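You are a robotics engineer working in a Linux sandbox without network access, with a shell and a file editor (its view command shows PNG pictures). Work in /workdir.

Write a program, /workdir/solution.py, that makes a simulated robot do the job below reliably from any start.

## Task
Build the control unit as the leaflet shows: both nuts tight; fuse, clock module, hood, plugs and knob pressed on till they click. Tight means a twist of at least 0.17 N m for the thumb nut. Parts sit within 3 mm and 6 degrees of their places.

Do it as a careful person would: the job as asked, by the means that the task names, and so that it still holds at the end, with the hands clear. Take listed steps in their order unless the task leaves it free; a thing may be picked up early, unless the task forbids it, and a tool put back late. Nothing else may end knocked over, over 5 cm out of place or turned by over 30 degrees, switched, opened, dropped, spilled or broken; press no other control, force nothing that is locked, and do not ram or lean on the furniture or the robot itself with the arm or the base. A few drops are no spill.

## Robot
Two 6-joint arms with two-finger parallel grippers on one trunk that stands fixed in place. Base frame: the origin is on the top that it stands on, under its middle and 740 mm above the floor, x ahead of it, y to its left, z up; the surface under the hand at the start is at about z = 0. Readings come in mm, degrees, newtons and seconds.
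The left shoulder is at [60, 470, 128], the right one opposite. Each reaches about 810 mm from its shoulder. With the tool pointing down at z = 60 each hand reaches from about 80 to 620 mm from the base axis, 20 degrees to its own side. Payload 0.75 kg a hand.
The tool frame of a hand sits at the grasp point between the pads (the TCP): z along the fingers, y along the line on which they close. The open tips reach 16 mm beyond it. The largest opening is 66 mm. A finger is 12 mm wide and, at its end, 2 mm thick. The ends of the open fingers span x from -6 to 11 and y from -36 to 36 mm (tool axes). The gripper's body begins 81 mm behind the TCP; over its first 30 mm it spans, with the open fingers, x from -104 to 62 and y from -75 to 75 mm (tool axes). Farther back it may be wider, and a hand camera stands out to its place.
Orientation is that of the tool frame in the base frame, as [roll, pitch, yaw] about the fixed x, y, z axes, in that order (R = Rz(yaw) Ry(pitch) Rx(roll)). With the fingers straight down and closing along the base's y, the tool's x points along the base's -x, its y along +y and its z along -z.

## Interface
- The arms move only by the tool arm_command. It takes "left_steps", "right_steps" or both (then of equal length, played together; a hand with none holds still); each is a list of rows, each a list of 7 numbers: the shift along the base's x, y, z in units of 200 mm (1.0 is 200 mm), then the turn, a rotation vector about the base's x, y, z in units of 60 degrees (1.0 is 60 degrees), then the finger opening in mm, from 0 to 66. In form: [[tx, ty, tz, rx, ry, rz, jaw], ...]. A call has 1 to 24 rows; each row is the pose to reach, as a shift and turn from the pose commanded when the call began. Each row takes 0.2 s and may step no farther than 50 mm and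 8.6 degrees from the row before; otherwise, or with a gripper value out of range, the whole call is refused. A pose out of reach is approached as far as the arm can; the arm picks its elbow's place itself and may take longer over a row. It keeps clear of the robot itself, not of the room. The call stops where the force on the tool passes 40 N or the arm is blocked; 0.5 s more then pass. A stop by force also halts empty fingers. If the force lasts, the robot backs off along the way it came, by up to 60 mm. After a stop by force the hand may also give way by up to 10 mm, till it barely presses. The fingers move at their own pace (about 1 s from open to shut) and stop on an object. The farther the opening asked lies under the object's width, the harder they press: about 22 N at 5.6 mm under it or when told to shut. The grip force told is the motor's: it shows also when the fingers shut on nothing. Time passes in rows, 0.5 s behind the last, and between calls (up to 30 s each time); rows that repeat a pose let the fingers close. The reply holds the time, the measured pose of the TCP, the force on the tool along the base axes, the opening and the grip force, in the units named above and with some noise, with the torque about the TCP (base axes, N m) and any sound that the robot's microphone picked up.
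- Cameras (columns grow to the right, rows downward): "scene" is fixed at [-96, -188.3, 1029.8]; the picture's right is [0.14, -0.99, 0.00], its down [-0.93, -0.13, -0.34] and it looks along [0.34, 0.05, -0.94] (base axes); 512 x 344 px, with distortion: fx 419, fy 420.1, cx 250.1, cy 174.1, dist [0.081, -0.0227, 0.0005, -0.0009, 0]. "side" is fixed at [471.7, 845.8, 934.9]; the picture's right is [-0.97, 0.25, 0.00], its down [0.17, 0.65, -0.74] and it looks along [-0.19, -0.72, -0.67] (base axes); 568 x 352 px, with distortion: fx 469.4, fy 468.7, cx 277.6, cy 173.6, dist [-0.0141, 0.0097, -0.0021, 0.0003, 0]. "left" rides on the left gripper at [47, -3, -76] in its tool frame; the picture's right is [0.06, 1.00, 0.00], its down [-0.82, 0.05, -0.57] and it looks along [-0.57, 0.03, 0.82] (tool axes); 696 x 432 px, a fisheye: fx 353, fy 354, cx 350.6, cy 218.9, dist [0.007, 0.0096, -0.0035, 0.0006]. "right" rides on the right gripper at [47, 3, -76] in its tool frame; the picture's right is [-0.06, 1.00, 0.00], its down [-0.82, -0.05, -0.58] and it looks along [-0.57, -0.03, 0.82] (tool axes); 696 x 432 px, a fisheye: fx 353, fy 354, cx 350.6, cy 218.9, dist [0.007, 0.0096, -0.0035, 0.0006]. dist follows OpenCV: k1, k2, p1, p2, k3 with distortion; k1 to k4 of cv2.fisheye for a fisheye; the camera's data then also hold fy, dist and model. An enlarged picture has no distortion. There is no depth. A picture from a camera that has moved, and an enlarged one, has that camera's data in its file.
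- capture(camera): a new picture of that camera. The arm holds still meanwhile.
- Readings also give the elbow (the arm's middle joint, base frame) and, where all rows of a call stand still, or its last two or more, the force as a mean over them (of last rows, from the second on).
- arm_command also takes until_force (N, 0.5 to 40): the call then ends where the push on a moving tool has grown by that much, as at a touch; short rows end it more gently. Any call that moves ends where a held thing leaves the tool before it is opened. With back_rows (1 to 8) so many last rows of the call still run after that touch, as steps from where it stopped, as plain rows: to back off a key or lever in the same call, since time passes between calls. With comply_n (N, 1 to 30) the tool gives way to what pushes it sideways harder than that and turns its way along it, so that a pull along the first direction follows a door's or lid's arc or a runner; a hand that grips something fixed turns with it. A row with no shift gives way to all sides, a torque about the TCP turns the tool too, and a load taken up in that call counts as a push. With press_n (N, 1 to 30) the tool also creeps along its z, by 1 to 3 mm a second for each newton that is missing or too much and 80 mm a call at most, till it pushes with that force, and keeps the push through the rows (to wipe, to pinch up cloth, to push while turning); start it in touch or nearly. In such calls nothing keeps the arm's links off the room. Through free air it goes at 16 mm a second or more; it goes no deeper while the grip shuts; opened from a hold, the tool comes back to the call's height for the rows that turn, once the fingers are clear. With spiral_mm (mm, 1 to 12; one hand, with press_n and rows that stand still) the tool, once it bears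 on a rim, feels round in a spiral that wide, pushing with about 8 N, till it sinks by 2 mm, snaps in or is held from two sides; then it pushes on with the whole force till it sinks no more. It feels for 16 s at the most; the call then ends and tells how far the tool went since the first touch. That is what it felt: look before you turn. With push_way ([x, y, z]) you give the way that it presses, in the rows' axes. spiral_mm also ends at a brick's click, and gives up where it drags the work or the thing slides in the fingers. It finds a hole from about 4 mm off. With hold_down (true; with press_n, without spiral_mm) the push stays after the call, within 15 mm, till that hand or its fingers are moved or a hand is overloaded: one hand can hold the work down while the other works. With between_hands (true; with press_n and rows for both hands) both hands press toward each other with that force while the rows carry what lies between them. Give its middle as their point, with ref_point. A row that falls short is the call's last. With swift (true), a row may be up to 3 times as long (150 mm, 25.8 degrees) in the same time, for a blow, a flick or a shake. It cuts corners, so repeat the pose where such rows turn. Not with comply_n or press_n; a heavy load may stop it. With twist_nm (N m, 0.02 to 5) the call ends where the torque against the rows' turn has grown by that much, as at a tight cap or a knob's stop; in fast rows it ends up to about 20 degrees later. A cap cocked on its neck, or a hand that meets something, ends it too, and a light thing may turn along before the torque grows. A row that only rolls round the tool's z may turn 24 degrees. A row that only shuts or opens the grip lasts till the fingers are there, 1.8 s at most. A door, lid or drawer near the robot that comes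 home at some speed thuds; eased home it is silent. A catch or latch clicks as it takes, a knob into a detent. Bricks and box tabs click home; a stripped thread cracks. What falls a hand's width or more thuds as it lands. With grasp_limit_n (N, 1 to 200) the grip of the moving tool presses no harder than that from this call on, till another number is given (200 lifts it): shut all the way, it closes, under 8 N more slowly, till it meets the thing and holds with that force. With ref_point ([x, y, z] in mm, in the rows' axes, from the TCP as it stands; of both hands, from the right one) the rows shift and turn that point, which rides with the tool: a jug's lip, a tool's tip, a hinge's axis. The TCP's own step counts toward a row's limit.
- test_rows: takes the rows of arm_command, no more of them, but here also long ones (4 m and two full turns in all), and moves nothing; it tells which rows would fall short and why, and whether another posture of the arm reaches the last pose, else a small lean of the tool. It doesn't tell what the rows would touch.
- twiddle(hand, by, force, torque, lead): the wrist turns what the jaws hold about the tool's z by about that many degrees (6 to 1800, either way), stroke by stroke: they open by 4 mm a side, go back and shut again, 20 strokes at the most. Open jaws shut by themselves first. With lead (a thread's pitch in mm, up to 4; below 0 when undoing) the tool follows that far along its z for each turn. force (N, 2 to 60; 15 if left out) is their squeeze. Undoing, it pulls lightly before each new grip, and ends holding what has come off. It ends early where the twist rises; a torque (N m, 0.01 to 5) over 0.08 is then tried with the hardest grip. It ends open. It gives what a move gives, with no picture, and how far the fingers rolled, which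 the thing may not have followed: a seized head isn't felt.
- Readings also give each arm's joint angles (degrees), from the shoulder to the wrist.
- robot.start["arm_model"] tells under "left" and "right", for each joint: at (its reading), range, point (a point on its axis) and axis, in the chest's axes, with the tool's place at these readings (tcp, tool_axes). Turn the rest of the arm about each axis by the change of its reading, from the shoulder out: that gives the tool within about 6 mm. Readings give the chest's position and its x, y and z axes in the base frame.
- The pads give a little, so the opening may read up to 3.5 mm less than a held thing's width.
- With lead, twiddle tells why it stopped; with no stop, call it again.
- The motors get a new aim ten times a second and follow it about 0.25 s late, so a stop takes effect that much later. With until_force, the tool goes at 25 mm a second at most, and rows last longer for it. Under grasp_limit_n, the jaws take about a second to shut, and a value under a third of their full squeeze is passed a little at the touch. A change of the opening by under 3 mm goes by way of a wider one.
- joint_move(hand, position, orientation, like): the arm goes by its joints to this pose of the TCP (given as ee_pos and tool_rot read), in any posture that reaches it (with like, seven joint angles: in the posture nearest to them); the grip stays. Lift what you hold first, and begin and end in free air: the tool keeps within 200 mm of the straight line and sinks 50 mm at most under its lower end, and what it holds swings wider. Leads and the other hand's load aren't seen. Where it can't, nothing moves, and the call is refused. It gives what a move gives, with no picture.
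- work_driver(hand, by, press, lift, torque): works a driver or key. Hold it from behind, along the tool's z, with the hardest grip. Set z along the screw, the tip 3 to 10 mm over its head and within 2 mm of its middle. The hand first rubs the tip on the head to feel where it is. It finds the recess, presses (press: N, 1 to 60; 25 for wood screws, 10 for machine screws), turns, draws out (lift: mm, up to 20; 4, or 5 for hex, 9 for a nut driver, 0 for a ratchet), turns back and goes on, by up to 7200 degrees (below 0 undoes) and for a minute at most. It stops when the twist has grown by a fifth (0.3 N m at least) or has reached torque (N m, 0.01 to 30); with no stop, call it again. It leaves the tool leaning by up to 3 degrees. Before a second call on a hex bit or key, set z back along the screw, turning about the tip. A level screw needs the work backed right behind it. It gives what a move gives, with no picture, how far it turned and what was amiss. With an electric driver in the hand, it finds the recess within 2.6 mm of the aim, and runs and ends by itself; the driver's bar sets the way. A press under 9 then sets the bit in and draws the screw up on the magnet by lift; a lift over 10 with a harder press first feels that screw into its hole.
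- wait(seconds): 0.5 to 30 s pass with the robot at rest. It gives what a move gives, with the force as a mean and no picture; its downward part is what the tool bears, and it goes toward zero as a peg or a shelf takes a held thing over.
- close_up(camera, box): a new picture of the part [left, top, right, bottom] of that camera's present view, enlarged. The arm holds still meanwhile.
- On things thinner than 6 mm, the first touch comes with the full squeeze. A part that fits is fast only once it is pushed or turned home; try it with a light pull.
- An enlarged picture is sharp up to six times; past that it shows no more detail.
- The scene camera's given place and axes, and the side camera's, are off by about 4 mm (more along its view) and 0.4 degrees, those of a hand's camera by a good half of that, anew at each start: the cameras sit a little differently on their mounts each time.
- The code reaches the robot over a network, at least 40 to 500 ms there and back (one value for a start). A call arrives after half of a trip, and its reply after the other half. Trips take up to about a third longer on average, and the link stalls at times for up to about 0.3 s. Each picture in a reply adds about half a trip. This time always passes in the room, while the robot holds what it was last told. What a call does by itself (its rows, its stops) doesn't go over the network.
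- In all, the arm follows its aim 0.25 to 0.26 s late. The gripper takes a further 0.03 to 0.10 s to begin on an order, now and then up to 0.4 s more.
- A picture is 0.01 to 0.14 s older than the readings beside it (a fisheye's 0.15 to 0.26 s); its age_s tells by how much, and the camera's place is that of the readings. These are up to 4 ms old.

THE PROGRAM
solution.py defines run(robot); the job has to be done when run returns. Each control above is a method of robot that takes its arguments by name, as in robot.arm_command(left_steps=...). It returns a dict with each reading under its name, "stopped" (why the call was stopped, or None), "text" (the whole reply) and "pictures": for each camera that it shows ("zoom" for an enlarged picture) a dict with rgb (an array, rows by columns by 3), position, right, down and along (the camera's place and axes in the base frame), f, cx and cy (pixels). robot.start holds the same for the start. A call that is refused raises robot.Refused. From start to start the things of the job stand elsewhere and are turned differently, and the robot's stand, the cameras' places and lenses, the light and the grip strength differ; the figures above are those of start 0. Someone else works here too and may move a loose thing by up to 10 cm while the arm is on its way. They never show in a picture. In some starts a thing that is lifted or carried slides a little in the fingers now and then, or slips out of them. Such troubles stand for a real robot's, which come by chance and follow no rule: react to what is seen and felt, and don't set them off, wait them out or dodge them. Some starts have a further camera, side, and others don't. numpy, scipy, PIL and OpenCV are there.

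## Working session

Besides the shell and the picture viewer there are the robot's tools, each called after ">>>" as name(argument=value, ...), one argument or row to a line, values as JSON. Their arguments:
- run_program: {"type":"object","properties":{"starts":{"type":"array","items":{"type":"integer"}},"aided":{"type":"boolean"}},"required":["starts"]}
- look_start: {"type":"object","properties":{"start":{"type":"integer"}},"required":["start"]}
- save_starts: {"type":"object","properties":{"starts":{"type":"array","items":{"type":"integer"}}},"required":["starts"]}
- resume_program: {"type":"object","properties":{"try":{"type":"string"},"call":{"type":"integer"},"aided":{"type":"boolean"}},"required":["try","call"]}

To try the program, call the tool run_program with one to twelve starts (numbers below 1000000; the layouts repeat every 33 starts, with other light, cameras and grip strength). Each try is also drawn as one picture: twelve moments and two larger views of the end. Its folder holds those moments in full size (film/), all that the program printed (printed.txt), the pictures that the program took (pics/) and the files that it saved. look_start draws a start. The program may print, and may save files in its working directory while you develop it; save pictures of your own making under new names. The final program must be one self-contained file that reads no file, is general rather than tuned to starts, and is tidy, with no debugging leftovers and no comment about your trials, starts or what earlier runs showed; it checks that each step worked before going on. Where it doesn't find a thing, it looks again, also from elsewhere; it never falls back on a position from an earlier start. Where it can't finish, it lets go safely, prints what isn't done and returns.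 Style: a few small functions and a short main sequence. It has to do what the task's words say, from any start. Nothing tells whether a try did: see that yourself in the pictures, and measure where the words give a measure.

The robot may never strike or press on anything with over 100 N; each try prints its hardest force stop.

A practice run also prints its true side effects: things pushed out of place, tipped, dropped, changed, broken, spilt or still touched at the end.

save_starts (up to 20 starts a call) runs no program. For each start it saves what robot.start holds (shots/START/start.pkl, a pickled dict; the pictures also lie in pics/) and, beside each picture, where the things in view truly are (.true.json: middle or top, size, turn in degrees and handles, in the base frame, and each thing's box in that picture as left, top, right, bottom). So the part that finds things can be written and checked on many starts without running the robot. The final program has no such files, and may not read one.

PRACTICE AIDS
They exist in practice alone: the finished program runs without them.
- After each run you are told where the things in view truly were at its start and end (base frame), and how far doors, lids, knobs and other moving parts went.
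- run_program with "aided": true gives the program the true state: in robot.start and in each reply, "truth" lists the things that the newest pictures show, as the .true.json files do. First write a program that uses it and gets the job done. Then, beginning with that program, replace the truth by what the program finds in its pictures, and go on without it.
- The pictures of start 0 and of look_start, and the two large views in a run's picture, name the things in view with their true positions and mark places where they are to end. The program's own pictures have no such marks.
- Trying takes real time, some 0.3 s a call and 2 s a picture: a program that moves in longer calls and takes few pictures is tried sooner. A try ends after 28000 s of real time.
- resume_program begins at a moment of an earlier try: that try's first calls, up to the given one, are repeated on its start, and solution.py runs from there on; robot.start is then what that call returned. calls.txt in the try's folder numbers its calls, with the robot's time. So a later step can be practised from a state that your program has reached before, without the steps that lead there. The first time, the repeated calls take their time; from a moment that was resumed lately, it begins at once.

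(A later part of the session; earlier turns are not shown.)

```bash
cd /workdir && cat dev/resume.py dev/res.sh; cat dev/build.py; head -8 runs/047_start48/calls.txt; grep -n "robot.start\|self.robot" bak/solution_final.py; ls -la --time-style=full-iso runs/047_start48 | head; ls -la --time-style=full-iso runs/047_start48/pics | sed -n '1,8p;70,90p'
```

```text
import sys; sys.path[:0]=['/workdir/dev']
import D,S
def run(robot):
    S.DEV_LIMIT=LIMIT; S.DEV_UNTIL=UNTIL; S.DEV_RESUME='/workdir/runs/CK'
    r=D.Counted(robot); r.start=D.FakeRobot(0).start
    S.run(r)
#!/bin/bash
# res.sh try checkpoint until limit
sed "s/=LIMIT/=${4:-1}/; s/=UNTIL/=$3/; s#runs/CK#runs/$1/ck_$2.pkl#" /workdir/dev/resume.py > /workdir/solution.py; grep "^checkpoint $2 " /workdir/runs/$1/log.txt
"""concatenates src/ into one file without the dev lines"""
import glob,re,sys,subprocess
text=''.join(open(f).read() for f in sorted(glob.glob('/workdir/src/[a-z]_*.py')))
text=''.join(l for l in text.splitlines(True) if not l.rstrip().endswith('#DBG'))
assert not re.search(r'\blog\(\'|heard\(|DEV_|truth|dump_views|checkpoint|\.dbg|dev_start|DBG',text)
out=sys.argv[1] if len(sys.argv)>1 else '/workdir/solution.py'
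open(out,'w').write(text); compile(text,out,'exec'); print(len(text.splitlines()),'lines')
1 3.0 s arm_command
2 4.7 s arm_command
3 8.7 s arm_command
4 9.8 s wait
5 9.9 s capture
6 12.2 s arm_command
7 13.3 s wait
8 13.4 s capture
707:        self.robot, self.side, self.reply = robot, side, robot.start
708:        self.shoulder = np.array(robot.start['arm_model'][side]['point'][1]) + [0, 0, robot.start['chest position'][2]]
709:        self.lens = robot.start['pictures'][side]
761:        reply = getattr(self.robot, control)(**options)
total 1612
drwxr-xr-x   4 agent agent    4096 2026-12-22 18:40:08.952430633 +0000 .
drwxr-xr-x 166 agent agent    4096 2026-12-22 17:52:33.468558869 +0000 ..
-rw-r--r--   1 agent agent   17960 1970-01-01 00:00:00.000000000 +0000 calls.txt
drwxr-xr-x   2 agent agent    4096 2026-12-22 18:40:08.860430637 +0000 film
-rw-r--r--   1 agent agent 1486011 1970-01-01 00:00:00.000000000 +0000 film.png
drwxr-xr-x   2 agent agent   20480 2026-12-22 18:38:54.293709775 +0000 pics
-rw-r--r--   1 agent agent     420 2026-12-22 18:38:59.249005948 +0000 printed.txt
-rw-r--r--   1 agent agent  101031 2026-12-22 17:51:52.590952067 +0000 solution.py
total 93728
drwxr-xr-x 2 agent agent  20480 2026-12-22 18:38:54.293709775 +0000 .
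drwxr-xr-x 4 agent agent   4096 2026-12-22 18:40:08.952430633 +0000 ..
-rw-r--r-- 1 agent agent    269 1970-01-01 00:00:00.000000000 +0000 000_left.json
-rw-r--r-- 1 agent agent 381615 1970-01-01 00:00:00.000000000 +0000 000_left.png
-rw-r--r-- 1 agent agent    273 1970-01-01 00:00:00.000000000 +0000 000_right.json
-rw-r--r-- 1 agent agent 363534 1970-01-01 00:00:00.000000000 +0000 000_right.png
-rw-r--r-- 1 agent agent    273 1970-01-01 00:00:00.000000000 +0000 000_scene.json
-rw-r--r-- 1 agent agent    195 1970-01-01 00:00:00.000000000 +0000 129_zoom.json
-rw-r--r-- 1 agent agent 556169 1970-01-01 00:00:00.000000000 +0000 129_zoom.png
-rw-r--r-- 1 agent agent    200 1970-01-01 00:00:00.000000000 +0000 133_zoom.json
-rw-r--r-- 1 agent agent 477008 1970-01-01 00:00:00.000000000 +0000 133_zoom.png
-rw-r--r-- 1 agent agent    201 1970-01-01 00:00:00.000000000 +0000 135_zoom.json
-rw-r--r-- 1 agent agent 477013 1970-01-01 00:00:00.000000000 +0000 135_zoom.png
-rw-r--r-- 1 agent agent    199 1970-01-01 00:00:00.000000000 +0000 138_zoom.json
-rw-r--r-- 1 agent agent 461291 1970-01-01 00:00:00.000000000 +0000 138_zoom.png
-rw-r--r-- 1 agent agent    196 1970-01-01 00:00:00.000000000 +0000 160_zoom.json
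-rw-r--r-- 1 agent agent 465705 1970-01-01 00:00:00.000000000 +0000 160_zoom.png
-rw-r--r-- 1 agent agent    196 1970-01-01 00:00:00.000000000 +0000 162_zoom.json
-rw-r--r-- 1 agent agent 472208 1970-01-01 00:00:00.000000000 +0000 162_zoom.png
-rw-r--r-- 1 agent agent    197 1970-01-01 00:00:00.000000000 +0000 166_zoom.json
-rw-r--r-- 1 agent agent 458475 1970-01-01 00:00:00.000000000 +0000 166_zoom.png
-rw-r--r-- 1 agent agent    192 1970-01-01 00:00:00.000000000 +0000 178_zoom.json
-rw-r--r-- 1 agent agent 598043 1970-01-01 00:00:00.000000000 +0000 178_zoom.png
-rw-r--r-- 1 agent agent    193 1970-01-01 00:00:00.000000000 +0000 181_zoom.json
-rw-r--r-- 1 agent agent 539920 1970-01-01 00:00:00.000000000 +0000 181_zoom.png
-rw-r--r-- 1 agent agent    195 1970-01-01 00:00:00.000000000 +0000 215_zoom.json
-rw-r--r-- 1 agent agent 489766 1970-01-01 00:00:00.000000000 +0000 215_zoom.png
-rw-r--r-- 1 agent agent    194 1970-01-01 00:00:00.000000000 +0000 218_zoom.json
```

```bash
cd /workdir && cat src/f_arms.py | sed -n 1,140p; sed -n 1,60p src/j_bench.py
```

```text
# ---------------------------------------------------------------- arms

FRICTION = np.array([0.2, 0.25, 0.52, 0.17, 0.22, 0.25])  # degrees by which each joint trails its aim
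SHOULDER_FRICTION = np.array([0, 0.0011, 0, 0, 0, 0])  # more for each mm of reach
STIFFNESS = np.array([5000, 4700, 5000, 1100, 1200, 1100])  # of the joints, in N mm for each degree
STRIDE, LONGEST_ROW = np.array([44, 7.8]), np.array([49.5, 8.5])  # shift and turn


def strides(start, end, stride):
    return (np.linalg.norm(gap(start, end).reshape(2, 3), axis=1) / stride).max()


class Trouble(Exception):
    """A step did not work."""


class Arm:
    """One arm with its camera. Poses going in and out are true ones, not readings."""

    def __init__(self, robot, side):
        self.robot, self.side, self.reply = robot, side, robot.start
        self.shoulder = np.array(robot.start['arm_model'][side]['point'][1]) + [0, 0, robot.start['chest position'][2]]
        self.lens = robot.start['pictures'][side]
        self.mount = shift(47, 2.8 if side == 'right' else -2.8, -75.8)
        self.mount[:3, :3] = (inverse(self.reading) @ picture_axes(self.lens))[:3, :3]
        self.errors, self.ways, self.jaw, self.clicks = np.zeros(15), np.zeros(6), 66, 0
        self.held = self.origin = None  # the thing in the fingers, in the tool's axes, and the pose that it was taken from
        self.grey = None  # the bench's colour in this camera
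        self.edge = -585  # the y of the bench's right edge, the nearest possible till it is seen; a wall stands just beyond
        self.push = 0  # the downward force that the aim allows for
        self.take_bearings()

    def read(self, name):
        return self.reply[f'{self.side}_{name}']

    @property
    def reading(self):
        pose = shift(*self.read('ee_pos'))
        pose[:3, :3] = Rotation.from_euler('xyz', self.read('tool_rot'), degrees=True).as_matrix()
        return pose

    @property
    def pose(self):
        return self.truly(self.reading, self.errors)

    @property
    def load(self):
        return self.read('contact_force')[2]

    @property
    def twist(self):
        return self.read('torque')[2]

    @property
    def give(self):
        """The step by which the tool gives way for each newton that pushes it up."""
        q = joints(self.shoulder, self.reading)
        slopes = np.array([gap(forward(self.shoulder, q), forward(self.shoulder, q + degree)) for degree in np.eye(6)])
        return slopes.T @ (np.degrees(slopes[:, 2]) / STIFFNESS)

    def reach(self, points):
        return np.linalg.norm((points - self.shoulder)[..., :2], axis=-1)

    def truly(self, reading, errors):
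        return forward(self.shoulder + errors[12:], joints(self.shoulder, reading) + errors[:6])

    def angles(self, pose):
        """What the joints read at a true pose."""
        return joints(self.shoulder + self.errors[12:], pose) - self.errors[:6]

    def camera(self, reading, errors):
        return self.truly(reading, errors) @ shift(*errors[6:9]) @ self.mount @ turn(errors[9:12])

    def ask(self, control, **options):
        reply = getattr(self.robot, control)(**options)
        self.clicks += ('snap' in reply['text']) - ('pop' in reply['text'])  # a catch that lets go again pops
        heard(reply)  #DBG
        return reply

    def call(self, control, **options):
        self.reply = self.ask(control, **options)

    def aim_for(self, q):
        """The command that brings the joints to q: each is aimed ahead by what friction holds it back."""
        self.ways, self.wanted = np.clip(self.ways + (q - self.wanted) / 0.04, -1, 1), q
        reach = 300 * (np.sin(np.radians(q[1] + 11)) + np.sin(np.radians(q[1] + q[2])))
        return forward(self.shoulder, q + 0.9 * self.ways * (FRICTION + SHOULDER_FRICTION * reach))

    def take_bearings(self):
        """Counts further moves from where the free arm has come to rest."""
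        self.wanted = joints(self.shoulder, self.reading)
        self.aim = self.aim_for(self.wanted)

    def play(self, aims, jaw=None, **options):
        """Sends the commands as rows; one that is too long becomes two."""
        self.jaw, poses = self.jaw if jaw is None else float(np.clip(jaw, 0, 66)), []
        for before, aim in zip([self.aim, *aims], aims):
            parts = int(strides(before, aim, LONGEST_ROW)) + 1
            poses += [nudged(before, gap(before, aim) * (part + 1) / parts) for part in range(parts)]
        for first in range(0, len(poses), 20):
            rows = [[*map(float, gap(self.aim, pose) / np.repeat([200, 60], 3)), self.jaw] for pose in poses[first:first + 20]]
            self.call('arm_command', **{f'{self.side}_steps': rows}, **options)
            self.aim = poses[first:first + 20][-1]
            if self.reply['stopped']:
                self.take_bearings()
                raise Trouble(f'the {self.side} arm was stopped: {self.reply["stopped"]}')

    def follow(self, route, jaw=None, stride=STRIDE):
        """Runs along route(0..1), given in joint angles, with a soft start and stop."""
        poses = [forward(self.shoulder, route(t)) for t in np.linspace(0, 1, 13)]
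        rows = 12 * max(strides(a, b, stride) for a, b in zip(poses, poses[1:]))
        pace = np.cumsum([0.5] + [1] * int(rows) + [0.4, 0.1])
        self.push = 0
        self.play([self.aim_for(route(t)) for t in pace / pace[-1]], jaw)
        self.take_bearings()

    def swing(self, pose, jaw=None):
        """Goes by the joints through free air."""
        start, end = self.wanted, self.angles(pose)
        self.follow(lambda t: start + t * (end - start), jaw)

    def slide(self, pose, jaw=None, speed=200):
        """Goes in a straight line through free air, at so many mm a second."""
        start = self.pose
        self.follow(lambda t: self.angles(nudged(start, t * gap(start, pose))), jaw, STRIDE * speed / 200)

    def shove(self, step, speed=40):
        """Moves the aim on from where it is. What stops the tool feels about 1.5 N for each mm that is left."""
        pace = np.cumsum([0.5] + [1] * int(np.linalg.norm(step[:3]) / speed / 0.2) + [0.4, 0.1, 0])
        self.play([nudged(self.aim, t * step) for t in pace / pace[-1]])

    def sink(self, depth, push, speed=40):
        """Lowers the aim, and moves it aside by as much as the joints give way sideways under that push."""
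        step, self.push = (self.push - push) * self.give, push
        self.shove(np.r_[step[:2], -depth, step[3:]], speed)

    def roll(self, degrees, stride, **options):
        """Turns the last joint alone, by so much a row; tells whether that met resistance."""


# ---------------------------------------------------------------- the bench

class Bench:
    """The arms and what is known of the things. The unit is the base with all that has been put on it."""

    def __init__(self, robot):
        self.arms = [Arm(robot, side) for side in ('left', 'right')]
        stands = [disc('any', *arm.shoulder[:2], 2 * STAND + 48, 0, 45) for arm in self.arms]
        mast = [disc('any', 0, 0, width, 0, height) for width, height in [(128, 45), (96, 120), (50, 400)]]
        self.fixed = [Thing(Solid([block]), np.eye(4)) for block in stands + mast]
        self.furniture, self.loose, self.unit = [], [], [Thing(SHAPES['base'], np.eye(4), 'base')]
        self.doubted, self.busy = [], None  # things that a close look did not bear out; the arm last at work
        self.brought = self.threaded = False  # whether the part in work has been taken to the unit; a nut, seen down its thread
        self.random, self.failures = np.random.default_rng(0), 0  # after failures, other ways are tried

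    @property
    def base(self):
        return self.unit[0]

    @property
    def top(self):
        return [thing for thing in self.unit if not thing.shape.small][-1]

    @property
    def clicks(self):
        return sum(arm.clicks for arm in self.arms)

    @property
    def strictness(self):
        """Glare can make a thing look doubtful each time, so less is asked of one that new surveys find again."""
        return max(1 - 0.08 * self.failures, 0.75)

    def arms_for(self, point, reach=0):
        """The nearer arm, and the other too if it is within that reach."""
        arms = sorted(self.arms, key=lambda arm: arm.reach(point))
        return arms[:1 + (arms[1].reach(point) < reach)]

    def things(self, but=None):
        return [thing for thing in self.fixed + self.furniture + self.loose + self.unit if thing is not but]

    def relief(self, but=None):
        return Relief(self.things(but))

    def survey(self, parts, place):
        """Looks over the whole bench for the furniture, the unit and these parts; the first may be at its place by now."""
        self.make_way()
        views = survey(self.arms, self.random.uniform(-20, 20, 3) * [1, 1, 0.5] * (self.failures > 1))
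        if self.arms[0].grey is None:
            self.fixed += leaflets(calibrate(self.arms, views))
            for arm in self.arms:
                arm.grey = bench_grey([view for view in views if view.arm is arm])
            set_level(self.arms, views, take_stock(views, ['tray', 'foam', 'base', 'rack'], self.fixed))
            self.arms[1].edge = bench_edge([view for view in views if view.arm is self.arms[1]])
            log('edge', self.arms[1].edge)  #DBG
        dump_views(views)  #DBG
        self.furniture = take_stock(views, ['tray', 'foam'], self.fixed)
        self.furniture += [Thing(SHAPES['jig'], shift(285, thing.pose[1, 3], 0)) for thing in self.furniture if thing.kind == 'foam']
        self.find_unit(views, [self.top] + [Thing(SHAPES[kind], self.base.pose @ place, kind) for kind in parts[:1] if not SHAPES[kind].small])
```

```bash
cd /workdir && sed -n 60,135p src/j_bench.py; sed -n 140,230p src/f_arms.py; cat dev/D.py | head -70; cat dev/S.py | head -40; cat runs/047_start48/pics/181_zoom.json; ls runs/047_start48/pics | tr '\n' ' ' | cut -c1-1500
```

```text
        self.find_unit(views, [self.top] + [Thing(SHAPES[kind], self.base.pose @ place, kind) for kind in parts[:1] if not SHAPES[kind].small])
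        found = take_stock(views, sorted(parts, key=lambda kind: kind != 'hood') + ['rack'], self.fixed + self.furniture + self.unit, self.doubted)
        self.furniture += [thing for thing in found if thing.kind == 'rack']
        self.loose = [thing for thing in found if thing.kind != 'rack']
        log('survey', *['%s:%.2f' % (t.kind[:4], t.dbg[0]) for t in self.furniture + self.loose if t.kind])  #DBG

    def find_unit(self, views, tops):
        """Finds the unit by one of the things that may be uppermost on it."""
        for top in tops:
            for seen_top in take_stock(views, [top.kind], self.fixed + self.furniture, level=top.pose[2, 3]):
                if abs(seen_top.pose[2, 3] - top.pose[2, 3]) < 4:
                    self.unit = carried(self.unit, self.base.pose, levelled(seen_top.pose))
                    return
        if not self.base.pose[:2, 3].any():
            raise Trouble('the base is not to be seen')

    def track(self, views, part=None):
        """Finds the unit anew in close views, for it slides on the bench. The part may be on it."""
        guesses = [self.unit + [part]] * bool(part) + [self.unit] * (not part or not part.shape.small)
        offsets = sorted(itertools.product((0, -8, 8), (0, -8, 8), (0, -6, 6)), key=np.linalg.norm)
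        found = []
        for (x, y, spin), guess in itertools.product(offsets, guesses):
            things = carried(guess, self.base.pose, levelled(self.base.pose) @ shift(x, y, 0) @ turn(Z * spin))
            large = things[:1] + [thing for thing in things[1:] if not thing.shape.small][-1:]
            others = [thing for thing in things if thing not in large]
            fitted = fit(large, views, 5, others, spread=(3, 3, 0.7, 0.2, 0.2, 3))
            found.append((outline(fitted[-1], views, [*others, *fitted]), fitted[0].pose))
            if found[-1][0] > 0.6:
                break
        score, pose = max(found, key=lambda pair: pair[0])
        log('track', gap(self.base.pose, pose), pose[2, 3], len(found), found[0][0], score, pic=(views[-1], [*views[-1].cover[1:], *carried(guesses[0], self.base.pose, pose)]))  #DBG
        if score < (0.33 if len(self.unit) == 1 else 0.4) * self.strictness:
            raise Trouble('the unit is not where it was')
        self.unit = carried(self.unit, self.base.pose, pose)

    def free_spots(self, thing, relief, count=5):
        """Open places, apart from each other; first those that both arms reach."""
        rightmost = -200 if thing.shape.small else self.arms[1].edge + thing.shape.radius + 30
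        grid = np.stack(np.meshgrid(np.arange(100, 420, 10), np.arange(rightmost, 120, 10), [0.0]), -1).reshape(-1, 3)
        clear = cv2.distanceTransform(np.uint8(relief.heights < 1), cv2.DIST_L2, 5)[relief.cells(grid)] - thing.shape.radius
        reach = np.max([arm.reach(grid) for arm in self.arms], axis=0)
        worth = np.where(clear > 8, np.minimum(clear, 45) - np.maximum(reach - 490, 0) / 4, -np.inf)
        spots = []
        while len(spots) < count and worth.max() > -np.inf:
            spots.append(grid[worth.argmax()])
            worth[np.linalg.norm(grid - spots[-1], axis=1) < 50] = -np.inf
        return spots

    def sticks(self, thing):
        """Whether the thing's foot is sunk in the tray."""
        foot = thing.corners[thing.corners[:, 2] < thing.corners[:, 2].min() + 2]
        return thing.shape.small and foot[:, 2].max() < TRAY_TOP - 2 and any(
            (abs(tray.own(foot)[:, :2]) < tray.shape.size[:2] / 2 - 3).all() for tray in self.furniture if tray.kind == 'tray')

    def grasps(self, thing, relief, spare):
        """The ways to pick the thing up. Where it sticks, the hand should lean away to leave room for the other."""
        ways = grasps(thing, self.arms_for(thing.centre, PICKING_REACH if thing.shape.small else 999), relief, spare)
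        for grasp in ways:
            grasp.cost += self.random.uniform(0, 2 * self.failures)
        for grasp in ways if self.sticks(thing) else []:
            grasp.cost += 15 * max((thing.pose @ grasp.pose)[1, 2] * np.sign(grasp.arm.shoulder[1]), -0.55)
        return sorted(ways, key=lambda grasp: grasp.cost)

    def mounting(self, thing, goal, relief, spare):
        """The best grasp and pose for putting the thing at its goal. The camera should see it from above, a fuse with its flank."""
        poses, options = goal @ spins(thing.kind), []
        for grasp in self.grasps(thing, relief, spare):
            if grasp.arm in self.arms_for(goal[:3, 3], FITTING_REACH if thing.shape.small else 999):
                sight = angle((poses @ grasp.pose)[:, :3, :3] @ (grasp.arm.mount[:3, 3] - PAD), Z)
                unseen = abs(sight - np.clip(sight, 27 * (thing.kind == 'fuse'), 50))
                options.append((grasp, poses, grasp.arm.reach(goal[:3, 3]) / 100 + unseen / 3))
        return next(moves(thing, options, relief, min(spare, 1)), None)

    def layings(self, thing, ways, relief):
        return moves(thing, settings_down(thing, ways, self.free_spots(thing, relief)), relief, 3)

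        """Turns the last joint alone, by so much a row; tells whether that met resistance."""
        count = int(abs(degrees) / stride) + 1
        for rows in np.array_split(np.arange(count), count // 24 + 1):
            turns = np.outer(rows - rows[0] + 1, self.aim[:3, 2]) * degrees / count
            self.call('arm_command', **{f'{self.side}_steps': [[0, 0, 0, *map(float, row / 60), self.jaw] for row in turns]}, **options)
            if self.reply['stopped'] or options and self.twist > 0.2:
                break
        self.take_bearings()
        return bool(self.reply['stopped']) or self.twist > 0.2

    def bear(self, height, force, stride=5):
        """Goes down till the tool is at that height, or bears with that force, or something clicks."""
        clicks = self.clicks
        for _ in range(12):
            left = self.pose[2, 3] - height
            if left < 0.6 or self.load > force or self.clicks > clicks:
                return
            depth, before = np.clip(left + 0.5, 2, stride), self.pose  #DBG
            depth = np.clip(left + 0.5, 2, stride)
            self.sink(depth, (self.load - 3 + min(depth, 5) / self.give[2]) * (self.load > 5), 5 * stride)
            log('  bear', self.pose[2, 3] - height, self.read('contact_force'), gap(before, self.pose)[:2])  #DBG

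    def ease(self, force=3):
        """Stops pressing, but for that force."""
        if self.load > force + 2 or self.push:
            self.sink((force - self.load) * self.give[2], 0)
        self.take_bearings()

    def creep(self, pose, steps):
        """Comes down to the pose in short steps, each making up for the last; gives how far aside it ends."""
        held = self.held or Thing(SHAPES['spacer'], shift(*PAD))
        outward = (pose[:3, 3] - self.shoulder) * [1, 1, 0]
        sideways = np.cross(Z, unit(outward))
        for left in range(steps, -1, -1):
            miss = gap(self.pose @ held.pose, pose @ held.pose)
            if left:
                spin = -self.past_friction(5, -miss[5], np.degrees(0.3 / held.shape.radius), 1)
                step = miss[:3] - np.cross(np.radians(miss[5]) * (spin != 0) * Z, self.pose[:3, :3] @ held.pose[:3, 3])
                aside = self.past_friction(0, step @ sideways, 0.35, np.radians(np.linalg.norm(outward)))
                self.shove(np.r_[aside * sideways + 0.6 * (step @ unit(outward)) * unit(outward) + Z * step[2] / left, spin * Z], 60)
            log('  creep', miss, np.array([miss[:3] @ unit(outward), miss[:3] @ sideways]))  #DBG
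        return np.linalg.norm(miss[:2]) + np.radians(abs(miss[5])) * held.shape.radius * 0.75

    def past_friction(self, joint, miss, tolerance, scale):
        """The shift of aim that makes up for a miss; the scale is what one degree of the joint does."""
        if abs(miss) < tolerance:
            return 0
        before, self.ways[joint] = self.ways[joint], np.sign(miss)
        return miss + scale * FRICTION[joint] * (self.ways[joint] - before)

    def grip(self, jaw, **options):
        self.play([self.aim], jaw, **options)
        self.take_bearings()

    def view(self, picture):
        reading = picture_axes(picture) @ inverse(self.mount)
        reading[:3, 3] = self.reading[:3, 3]
        view = View(picture, self.camera(reading, self.errors))
        view.arm, view.reading, view.tool = self, reading, self.truly(reading, self.errors)
        view.jaw = round(self.read('opening'))  #DBG
        view.cover = [Thing(fingers(round(self.read('opening'))), view.tool)]
        view.cover += [self.held.at(view.tool @ self.held.pose)] if self.held else []
        return view

    def snapshot(self):
        return self.view(self.ask('capture', camera=self.side)['pictures'][self.side])

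    def close_up(self, points, margin=1.2):
        """An enlarged picture that takes in the points."""
        pixels = View(self.lens, self.camera(self.reading, self.errors)).pixels(points)
        middle = (pixels.min(0) + pixels.max(0)) / 2
        half = np.clip(margin * np.ptp(pixels, axis=0).max() / 2, 60, 260)
        low = np.clip(middle - half, 0, LENS_SIZE - 40)
        box = np.r_[low, np.clip(middle + half, low + 40, LENS_SIZE)]
        return self.view(self.ask('close_up', camera=self.side, box=[int(v) for v in box])['pictures']['zoom'])


def tool_pose(place, heading, pitch=0, roll=0):
    """The tool pointing down, with the camera looking toward the heading; pitch makes it look steeper."""
    return shift(*place) @ turn(Z * heading) @ turn(X * roll) @ turn(Y * pitch) @ DOWN


def leeway(arm, tools):
    """How many degrees the joints keep from their ends, and, at 4 mm for a degree, hand and elbow from the wall."""
    q = arm.angles(tools)
    elbow = arm.shoulder[1] + 300 * np.sin(np.radians(q[..., 1])) * np.sin(np.radians(q[..., 0]))
    outermost = (tools[..., 1, :3] @ hand(66, 66).corners.T).min(-1) + tools[..., 1, 3]
    wall = np.minimum(outermost + 20, elbow - 25) - arm.edge
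    return np.minimum(np.minimum(q - JOINT_RANGE[:, 0], JOINT_RANGE[:, 1] - q).min(-1), wall / 4)
"""dev helpers"""
import pickle,json,glob,time
from S import *
def pack(v,**kw):
    d={k:x for k,x in v.__dict__.items() if k in('pose','focal','centre','dist','reading','jaw','mask')}
    d['png']=cv2.imencode('.png',v.rgb)[1]; d['side']=v.arm.side if hasattr(v,'arm') else None; d.update(kw); return d
def unpack(d):
    v=View.__new__(View); v.__dict__.update(d); v.rgb=cv2.imdecode(d['png'],1); v.blurred={}; return v
def load(f): return [unpack(d) for d in pickle.load(open(f,'rb'))]
def dump(vs,f): pickle.dump(vs,open(f,'wb'))
def truth_of(start):
    th={}
    for f in sorted(glob.glob(f'/workdir/shots/{start%33}/pics/*.true.json')):
        for t in json.load(open(f))['things']: th[(t['name'],tuple(t['centre']))]=t
    return list(th.values())
import os
def start_no(): return int(os.getcwd().split('start')[-1].split('_')[0])
def quick_arms(robot):
    arms=[Arm(robot,s) for s in ('left','right')]
    for a,e in zip(arms,pickle.load(open(f'/workdir/data/errors{start_no()}.pkl','rb'))): a.errors=e
    sv=load(f'/workdir/data/survey{start_no()}.pkl'); dress(sv,sv)
    for a in arms: a.grey=[v.arm.grey for v in sv if v.side==a.side][0]
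    return arms

class FakeArm: pass
def dress(vs,survey):
    """gives loaded views their arm's grey and fingers"""
    G=np.stack(np.meshgrid(np.arange(450,50,-8.),np.arange(300,-500,-8.),[0],indexing='ij'),-1).reshape(-1,3)
    arms={}
    for side in ('left','right'):
        a=arms[side]=FakeArm(); a.side=side; px=[]
        for v in survey:
            if v.side!=side: continue
            uv=v.pixels(G[v.shows(G)&(unit(v.pose[:3,3]-G)[...,2]>0.62)]).astype(int); uv=uv[v.mask[uv[:,1],uv[:,0]]>0]; px.append(v.rgb[uv[:,1],uv[:,0]])
        a.grey=np.median(np.vstack(px),axis=0)
    for v in vs:
        v.arm=arms[v.side]; s=1 if v.side=='right' else -1
        M=shift(47,2.8*s,-75.8); M[:3,:3]=Rotation.from_matrix(np.array([[-.06*s,1,0],[-.82,-.05*s,-.575],[-.57,-.035*s,.82]]).T).as_matrix()
        v.cover=[Thing(Solid(hand(v.jaw+5,v.jaw-5).blocks[4:]),v.pose@inverse(M))]
    return vs
def kind_of(t):
    n=t['name']
    if 'plug' in n: return 'green plug' if t['size'][0]>22 else 'orange plug'
    return {'control unit base':'base','control unit hood':'hood','thumb nut':'nut','control knob':'knob','blade fuse':'fuse'}.get(n,n)
def overlay(v,items,gain=1.0):
    im=(np.clip(v.rgb/v.arm.grey*0.5*gain,0,1)**0.75*255).astype(np.uint8)[...,::-1].copy()
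    for t in items:
        sp,P=seen(t,t.shape.edges,v,items,5000)
        for p in v.pixels(P): cv2.circle(im,(int(p[0]*16),int(p[1]*16)),16,(255,0,255),-1,cv2.LINE_AA,4)
    return im
def true_things(s):
    return [Thing(SHAPES[k],T,k) for k,q,T,t in pickle.load(open(f'/workdir/data/true{s}.pkl','rb'))]
def save_ov(v,items,name): cv2.imwrite(name+'.jpg',overlay(v,items))
class FakeRobot:
    def __init__(s,n): s.start=pickle.load(open(f'/workdir/shots/{n}/start.pkl','rb'))
def quick_bench(robot,n=None):
    n=start_no() if n is None else n
    B=Bench(robot); sv=load(f'/workdir/data/survey{n}.pkl'); dress(sv,sv)
    for a,e in zip(B.arms,pickle.load(open(f'/workdir/data/errors{n}.pkl','rb'))):
        a.errors=e; a.grey=[v.arm.grey for v in sv if v.side==a.side][0]
    B.arms[1].edge=bench_edge([v for v in sv if v.side=="right"])
    W=true_things(n); B.unit=[t for t in W if t.kind=='base']; B.loose=[t for t in W if t.kind!='base']; B.loose=[settled(t,Relief([Thing(SHAPES[k],T,k) for k,T in pickle.load(open(f'/workdir/data/found{n}.pkl','rb')) if k in FURNITURE])) for t in B.loose]; B.views=sv
    F=[Thing(SHAPES[k],T,k) for k,T in pickle.load(open(f'/workdir/data/found{n}.pkl','rb'))]
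    B.furniture=[t for t in F if t.kind in FURNITURE]; B.fixed+=leaflets(pickle.load(open(f'/workdir/data/cloud{n}.pkl','rb')))
    return B

class Counted:
    """counts the calls, for checkpoints"""
    def __init__(s,robot,n=0): s.robot,s.n,s.start,s.Refused=robot,n,robot.start,robot.Refused
    def __getattr__(s,name):
"""loads all source pieces into one namespace"""
import glob,os
os.environ.setdefault('OPENBLAS_NUM_THREADS','1')
for _f in sorted(glob.glob('/workdir/src/[a-z]_*.py')):
    exec(compile(open(_f).read(),_f,'exec'),globals())
np.set_printoptions(precision=2,suppress=True,linewidth=200)
cv2.setNumThreads(1)
_pics=[0]
def log(*a,pic=None):
    import D
    if pic is not None:
        _pics[0]+=1; D.save_ov(pic[0],pic[1],'p%03d_%s'%(_pics[0],str(a[0]).replace(' ','_'))); a=a+('[p%d]'%_pics[0],)
    with open('log.txt','a') as f: print(*[('%.2f'%x if isinstance(x,(float,np.floating)) else x.round(1) if isinstance(x,np.ndarray) else x) for x in a],file=f)
def jlog(a):
    import pickle
    if hasattr(a,'dbg') and 'runs' in os.getcwd():
        with open('jlog.pkl','ab') as f: pickle.dump((a.side,a.reply['clock'],a.shoulder,*a.dbg,a.wanted,a.ways,joints(a.shoulder,a.reading),a.read('contact_force')),f)

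def heard(reply):
    for l in reply['text'].split('\n'):
        if l.strip() and not l.startswith(('left_','right_','chest','clock','stops so far')) and 'joints allow' not in l and ('pics/' not in l) and 'taken' not in l and 'times; it has' not in l: log('   **',l)
def dump_views(views):
    import D
    D.dump([D.pack(v) for v in views],'survey%d.pkl'%len(glob.glob('survey*.pkl')))
DEV_LIMIT,DEV_UNTIL,DEV_RESUME=9,99,None
def checkpoint(B,tag):
    import D; D.checkpoint(B,tag)
def dev_start(B,steps):
    import D
    if DEV_RESUME:
        B=D.restore(B.arms[0].robot.robot,DEV_RESUME); steps=steps[len(B.unit)-1:]
    return B,steps

_truth=[[]]
_heard=heard
def heard(reply):
    _heard(reply)
    if reply.get('truth'): _truth[0]=reply['truth']
def truth(arm): return ' '.join('%s:%s' % (t['name'][-4:],t['yaw'])+(':%s'%t['centre'][2] if 'nut' in t['name'] else '') for t in _truth[0] if isinstance(t,dict) and t['name'] in ('thumb nut','control unit base'))
{"position": [285.4, -214.1, 76.1], "right": [-0.9965, 0.0335, 0.076], "down": [0.0754, -0.0166, 0.997], "along": [0.0346, 0.9993, 0.0141], "f": 981.6, "cx": 358.6, "cy": 692.2, "age_s": 0.204}000_left.json 000_left.png 000_right.json 000_right.png 000_scene.json 000_scene.png 000_side.json 000_side.png 006_left.json 006_left.png 009_left.json 009_left.png 013_left.json 013_left.png 017_left.json 017_left.png 020_left.json 020_left.png 024_left.json 024_left.png 027_left.json 027_left.png 031_left.json 031_left.png 034_left.json 034_left.png 038_left.json 038_left.png 041_left.json 041_left.png 045_left.json 045_left.png 050_right.json 050_right.png 054_right.json 054_right.png 057_right.json 057_right.png 061_right.json 061_right.png 064_right.json 064_right.png 069_right.json 069_right.png 073_right.json 073_right.png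 077_right.json 077_right.png 082_right.json 082_right.png 086_right.json 086_right.png 092_zoom.json 092_zoom.png 094_zoom.json 094_zoom.png 097_zoom.json 097_zoom.png 107_zoom.json 107_zoom.png 110_zoom.json 110_zoom.png 117_zoom.json 117_zoom.png 127_zoom.json 127_zoom.png 129_zoom.json 129_zoom.png 133_zoom.json 133_zoom.png 135_zoom.json 135_zoom.png 138_zoom.json 138_zoom.png 160_zoom.json 160_zoom.png 162_zoom.json 162_zoom.png 166_zoom.json 166_zoom.png 178_zoom.json 178_zoom.png 181_zoom.json 181_zoom.png 215_zoom.json 215_zoom.png 218_zoom.json 218_zoom.png 224_zoom.json 224_zoom.png 227_zoom.json 227_zoom.png 243_left.json 243_left.png 246_left.json 246_left.png 249_left.json 249_left.png 252_left.json 252_left.png 255_left.json 255_left.png 259_left.json 259_left.png 262_left.json 262_left.png 265_left.json 265_left.png 268_left.json 268_
```

```bash
cd /workdir && nproc; uptime; ls runs/047_start59/cal.pkl runs/047_start48/cal.pkl; cat src/i_planning.py; sed -n 135,300p src/j_bench.py
```

```text
2
 20:24:36 up  7:47,  0 users,  load average: 0.00, 0.01, 0.00


# ---------------------------------------------------------------- planning a move

# Where a part may be pinched: the point, the direction of closing (none for any diameter) and the width; the two best first.
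GRIPS = {
    'supply board': [((-32, 3, 10), X, 23.7), ((-32, 3, 10), Y, 21.8)],
    'logic board': [((38, 6, 9.5), X, 15.8), ((38, 6, 9.5), Y, 18.4), ((4, 3, 7.3), Y, 10.8)],
    'display board': [((-15, 1.6, 12), Y, 37.9), ((-16, -10, 12), X, 31.6), ((-15, 14, 12), X, 26)],
    'hood': [((x, 0, 64), Y, 58) for x in (0, -25, 25)],
    'spacer': [((0, 0, 14), None, 14), ((0, 0, 11), Z, 22)],
    'nut': [((0, 0, 10), None, 23.8)],
    'knob': [((0, 0, 9), None, 21.7), ((0, 0, 8), Z, 16)],
    'fuse': [((0, 0, 15), X, 18.7), ((0, 0, 15), Y, 4.8), ((0, 0, 1), X, 14.3), ((4.6, 0, 9.7), Z, 18.6), ((-4.6, 0, 9.7), Z, 18.6)],
    'clock module': [((0, 0, 14), Y, 13.5), ((0, 0, 14), X, 23.4)],
    'green plug': [((0, 0, 19.5), Y, 12.6), ((0, 0, 19.5), X, 23.6)],
    'orange plug': [((0, 0, 19.5), Y, 12.6), ((0, 0, 19.5), X, 18.5)],
}
PAD = np.array([3.4, 0, 10.5])  # in the tool's axes; the pad reaches 5 mm farther to the tip and to each side
TIP = np.array([3.4, 0, 15.5])
TILTS = (0, 12, 25, 35, 45, 55, 70, 90, 110, 125, 135, 145, 160, 180)
STEEPEST, TRAVEL_HEIGHT = 57, 120
STAND = 100  # the radius of an arm's stand
PICKING_REACH, FITTING_REACH = 650, 600  # farther out an arm is too unsteady


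@dataclass
class Grasp:
    """The tool's pose in the axes of the thing that it holds."""
    arm: Arm
    pose: np.ndarray
    width: float
    opening: float
    cost: float


class Relief:
    """How high things stand on the bench, mm by mm."""
    CORNER, SIZE = np.array([-200, -800]), (1000, 1650)

    def __init__(self, things):
        self.heights = np.zeros(self.SIZE, np.float32)
        for corner, tops in [thing.relief for thing in things]:
            i, j = corner - self.CORNER
            part = self.heights[i:i + tops.shape[0], j:j + tops.shape[1]]
            np.maximum(part, tops, out=part)
        self.widened = functools.cache(lambda spare, heights=self.heights: cv2.dilate(heights, np.ones((2 * spare + 1,) * 2)))

    def cells(self, points):
        return tuple(np.clip(np.rint(points[:, :2] - self.CORNER), 0, np.array(self.SIZE) - 1).astype(int).T)

    def clears(self, points, spare):
        """Whether the points can come straight down to where they are, with so many mm to spare on all sides."""
        return (points[:, 2] - self.widened(max(spare, 0))[self.cells(points)]).min() > min(spare, 0)


def end_for_end(kind):
    return shift(*2 * SHAPES[kind].centre) @ turn(Y * 180)


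def spins(kind):
    """The turns after which a part looks the same."""
    ends = [np.eye(4), end_for_end(kind)] if kind == 'spacer' else [np.eye(4)]
    step = 15 if kind in ROUND else 180 if SHAPES[kind].small else 360
    return np.array([turn(Z * spin) @ end for spin in range(0, 360, step) for end in ends])


def lean(tools):
    """How awkwardly the tool leans."""
    tilt = angle(tools[..., :3, 2], -Z)
    return np.where(tilt < STEEPEST, tilt / 15 + 12 * abs(tools[..., 2, 1]), np.inf)


def strain(arm, tools, start):
    """A cost for running the joints near their ends or far from the angles at the start, and the hand near its stand."""
    margin = np.minimum(leeway(arm, tools), leeway(arm, raised(tools, 40)))
    hull = hand_points(66, 66)[::61] @ tools[:, :2, :3].transpose(0, 2, 1) + tools[:, None, :2, 3]
    margin = np.minimum(margin, (np.linalg.norm(hull - arm.shoulder[:2], axis=2).min(1) - STAND) / 2)
    return np.where(margin > 3, 12 / np.maximum(margin, 3) + abs(arm.angles(tools) - start).max(-1) / 150, np.inf)


@functools.cache
def pinches(kind):
    """Poses of the tool, in the part's axes, that pinch it, with the widths and the costs."""
    tilts = [tilt for tilt in range(-179, 181) if abs(tilt) in TILTS[:None if SHAPES[kind].small else 3 + (kind == 'hood')]]
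    found = []
    for rank, (point, closing, width) in enumerate(GRIPS[kind]):
        across = [turn(Z * spin)[:3, 1] for spin in range(0, 360, 15)] if closing is None else [closing, -closing]
        for way, tilt in itertools.product(across, tilts):
            found.append((shift(*point) @ align(Y, way) @ turn(Y * tilt) @ DOWN @ shift(*-PAD), width, 3 * (rank > 1 or rank > 0 and kind in ('hood', 'display board'))))
    return tuple(map(np.array, zip(*found)))


def grasps(thing, arms, relief, spare):
    """The ways to pick the thing up with so much room to spare, the handiest first."""
    poses, widths, costs = pinches(thing.kind)
    up, floor, found = thing.pose[2, :3], thing.corners[:, 2].min(), []
    tools = thing.pose @ turn(Z * np.degrees(np.arctan2(up[1], up[0])) * (thing.kind in ROUND)) @ poses
    costs = costs + lean(tools) + np.array([strain(arm, tools, arm.wanted) for arm in arms])
    for i in np.flatnonzero((costs.min(0) < np.inf) & (abs(tools[:, 2, 1]) < 0.6)):
        for margin, extra in itertools.product((12, 7), (0, 0.9, 2, 4)):
            opening = min(widths[i] + margin, 66)
            points = apply(tools[i], hand_points(opening, widths[i]))
            lift = max(floor + 0.6 - points[:, 2].min(), 0) + extra
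            if lift * abs(tools[i, 2, :3]).max() < 4.5 and relief.clears(points + Z * lift, spare):
                pose = inverse(thing.pose) @ raised(tools[i], lift)
                found += [Grasp(arm, pose, widths[i], opening, cost + extra / 3 + 9 / margin)
                          for arm, cost in zip(arms, costs[:, i]) if cost < np.inf]
                break
    return sorted(found, key=lambda grasp: grasp.cost)


def moves(thing, options, relief, spare):
    """The grasps and poses to leave the thing at that the hand has room for, the cheapest first.

    Each option is a grasp with a stack of poses and their costs.
    """
    rated = []
    for grasp, poses, costs in options:
        tools = poses @ grasp.pose
        costs = costs + grasp.cost + 1.5 * lean(tools) + strain(grasp.arm, tools, grasp.arm.angles(thing.pose @ grasp.pose))
        rated += [(cost, grasp, pose) for cost, pose in zip(costs, poses) if cost < np.inf]
    for _, grasp, pose in sorted(rated, key=lambda option: option[0])[:3000]:
        if relief.clears(apply(pose @ grasp.pose, hand_points(grasp.width + 6, grasp.width)), spare):
            yield grasp, pose


def turns_left(kind, up):
    """How many quarter turns a part that rests with this direction up still needs."""
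    tilt = angle(up, Z)
    return round((abs(tilt - 90) if kind == 'fuse' else min(tilt, 180 - tilt) if kind == 'spacer' else tilt) / 90)


def settings_down(thing, ways, spots):
    """Ways to lay the thing on a free spot, the more upright the better."""
    for grasp in ways:
        side = np.cross(grasp.pose[:3, 1], Z)
        ups = [Y, -Y] if thing.kind == 'fuse' else [Z, -Z, side, -side] if thing.shape.small else [Z]
        for up in ups if abs(grasp.pose[2, 1]) < 0.5 or thing.kind == 'fuse' else [-grasp.pose[:3, 2]]:
            if angle(up, -grasp.pose[:3, 2]) < STEEPEST:
                rest = align(up, Z) @ shift(*-thing.shape.centre)
                poses = turn(np.arange(0, 360, 30)[:, None] * Z) @ raised(rest, -thing.at(rest).corners[:, 2].min())
                yield from ((grasp, shift(*spot) @ poses, 20 * turns_left(thing.kind, up) + i / 3) for i, spot in enumerate(spots))

    def clearing(self, thing):
        """A grasp and a pose that take the thing well away from where it lies, or None."""
        ways = (self.grasps(thing, self.relief(thing), spare)[:60] for spare in (2, 0, -3))
        return next((move for some in ways for move in self.layings(thing, some, self.relief())), None)

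    def in_the_way(self, thing, spare):
        """The loose parts that rise above the thing, over it or within so many mm."""
        points = apply(raised(thing.pose, 4), thing.shape.edges.points)
        return [other for other in self.loose if other is not thing and not Relief([other]).clears(points, spare)]

    def plan(self, thing, goal):
        """A grasp, the pose to take the thing to, and whether that is the goal or only a spot to grasp it anew; or None."""
        relief, left = self.relief(thing), turns_left(thing.kind, thing.pose[2, :3])
        for spare in (2, 0, -3):
            move = self.mounting(thing, goal, relief, spare)
            if move:
                return *move, True
            tried, helpful = [], []
            for grasp, pose in self.layings(thing, self.grasps(thing, relief, spare)[:60], relief):
                if len(tried) < 40 and not any(np.allclose(pose, other, atol=0.1) for other in tried):
                    tried.append(pose)
                    if self.mounting(thing.at(pose), goal, relief, 2):
                        return grasp, pose, False
                    after, away = turns_left(thing.kind, pose[2, :3]), np.linalg.norm(thing.at(pose).centre - thing.centre)
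                    helpful += [(grasp, pose, False)] * bool(after < left or after == left > 0 and away > 30)
            if helpful:
                return helpful[0]

    def make_way(self, arm=None):
        """Parks the arm that was last at work, unless it is this one."""
        if self.busy not in (arm, None):
            lift(self.busy)
            park(self.busy)
        self.busy = arm

    def go(self, arm, pose, jaw=None):
        """Up, across and down to the pose."""
        self.make_way(arm)
        lift(arm)
        arm.swing(perch(arm, pose), jaw)
        if not np.allclose(perch(arm, pose), pose):
            arm.slide(pose, speed=120)

    def look(self, arm, points, tool=None, jaw=66):
        """Enlarged pictures of the points from two sides, past the fingers, with the hand turned about as the given tool."""
        middle, size, views = (points.min(0) + points.max(0)) / 2, np.ptp(points, axis=0).max(), []
        height, core = max(TRAVEL_HEIGHT + 18, points[:, 2].max() + 0.5 * size), (points + middle) / 2
        start = arm.wanted if tool is None else arm.angles(tool)
        stations = np.array(list(itertools.product(range(0, 360, 15), (0, -12, 12), (10, -15, 90))))
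        for side in (45, -45):
            poses = np.array([tool_pose([*middle[:2], height], heading, pitch) @ shift(back, side, 0) for heading, pitch, back in stations])
            hidden = [fingers(round(jaw)).hides(apply(inverse(pose), core), arm.mount[:3, 3]).mean() for pose in poses]
            costs = abs(stations[:, 2]) / 20 + 6 * np.array(hidden) + self.random.uniform(0, self.failures, len(poses))
            self.go(arm, handiest(arm, poses, start, costs), jaw)
            views.append(arm.close_up(points, 1.2 + 25 / size))
        return views

    def examine(self, thing, move):
        """Finds a loose part again from close by, with the hand that is to take it in the move planned so far."""
        grasp = move and move[0]
        views = (self.look(grasp.arm, thing.corners, thing.pose @ grasp.pose, grasp.opening) if grasp else
                 self.look(self.arms_for(thing.centre)[0], thing.corners))
        cover, relief = self.things(thing), self.relief(thing)
        fitted, = fit([thing], views, 8, cover)
        found = [(credit(fitted, views, cover, relief), fitted)]
        if thing.shape.small:
            place = np.r_[fitted.centre[:2], max(0, fitted.corners[:, 2].min() - 8)]
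            found.append(search(thing.kind, views, place, attitudes(thing.kind, thorough=True), cover, relief))
        if thing.kind == 'knob':
            flipped, = fit([thing.at(found[-1][1].pose @ end_for_end('knob'))], views, 2, cover)
            found.append((credit(flipped, views, cover, relief), flipped))
        score, fitted = max(found, key=lambda pair: pair[0])
        fitted, = fit([fitted], views, 2, cover)
        log('examine', views[0].arm.side, gap(thing.pose, fitted.pose), 'tilt', angle(fitted.pose[:3, 2], Z), *[q for q, _ in found], 'o', outline(fitted, views, cover), settled(fitted, relief).centre - fitted.centre, pic=(views[1], [fitted]))  #DBG
        if score < 0.22 * self.strictness or outline(fitted, views, cover) < 0.4 * self.strictness:
            self.doubted.append(thing)
            raise Trouble(f'the {thing.kind} is not where it was')
        fitted, = fit([settled(fitted, relief)], views[-1:], 2, cover, (2, 2, 0.1, 0.3, 0.3, 1))
        self.loose[self.loose.index(thing)] = fitted
        return fitted

    def strays(self, kind):
        """Looks for such a part lying on the unit."""
        views = self.look(self.arms_for(self.base.centre)[0], np.vstack([thing.corners for thing in self.unit]))
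        level, heading = self.base.own(apply(self.top.pose, self.top.shape.blocks[0][2]))[0, 2], rotvec(self.base.pose)[2]
        if SHAPES[kind].small:
            places, turns = itertools.product(range(-72, 73, 24), (-12, 12), [level]), attitudes(kind, thorough=True)
        else:
            places, turns = [(0, 0, z) for z in np.arange(level, 80, 16)], sum((attitudes(kind, heading + spin) for spin in (-8, 0, 8)), [])
        relief = self.relief()
        found = [search(kind, views, place, turns, self.unit, relief) for place in apply(self.base.pose, list(places))]
        found = [(score, thing) for score, thing in found if all(np.linalg.norm(thing.centre - part.centre) > 9 for part in self.unit)]
        log('strays', *[q for q, _ in found])  #DBG
        return [thing for score, thing in sorted(found, key=lambda pair: -pair[0])[:1] if score > 0.25]


def carried(things, start, end):
    """The things, moved along with a frame that goes from one pose to another."""
    return [thing.at(end @ inverse(start) @ thing.pose) for thing in things]


def levelled(pose):
    """The pose, set flat on the bench."""
    return shift(*pose[:2, 3], 0) @ turn(Z * np.degrees(np.arctan2(pose[1, 0], pose[0, 0])))


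def handiest(arm, poses, start, costs=0):
    margin = leeway(arm, poses)
    cramped = np.maximum(8 - margin, 0) + 5 * np.maximum(-margin, 0)
    return poses[np.argmin(costs + lean(poses) + cramped + abs(arm.angles(poses) - start).max(1) / 40)]


def perch(arm, tool):
    """The pose above the given one from which the hand, and what it holds, can swing over everything."""
    outward = np.cross(Z, unit((tool[:3, 3] - arm.shoulder) * [1, 1, 0]))
    corners = np.vstack([hand(66, 66).corners] + ([arm.held.corners] if arm.held else []))
    poses = [nudged(tool, np.r_[0, 0, 0, tilt * outward]) for tilt in (0, 10, -10, 20, -20, 30)]
    poses = np.array([raised(pose, max(TRAVEL_HEIGHT - apply(pose, corners)[:, 2].min(), 0)) for pose in poses])
    return poses[np.argmax(np.minimum(leeway(arm, poses), 2))]


def lift(arm):
    if strides(arm.pose, perch(arm, arm.pose), STRIDE) > 0.2:
        arm.slide(perch(arm, arm.pose))ls: cannot access 'runs/047_start59/cal.pkl': No such file or directory
ls: cannot access 'runs/047_start48/cal.pkl': No such file or directory
```

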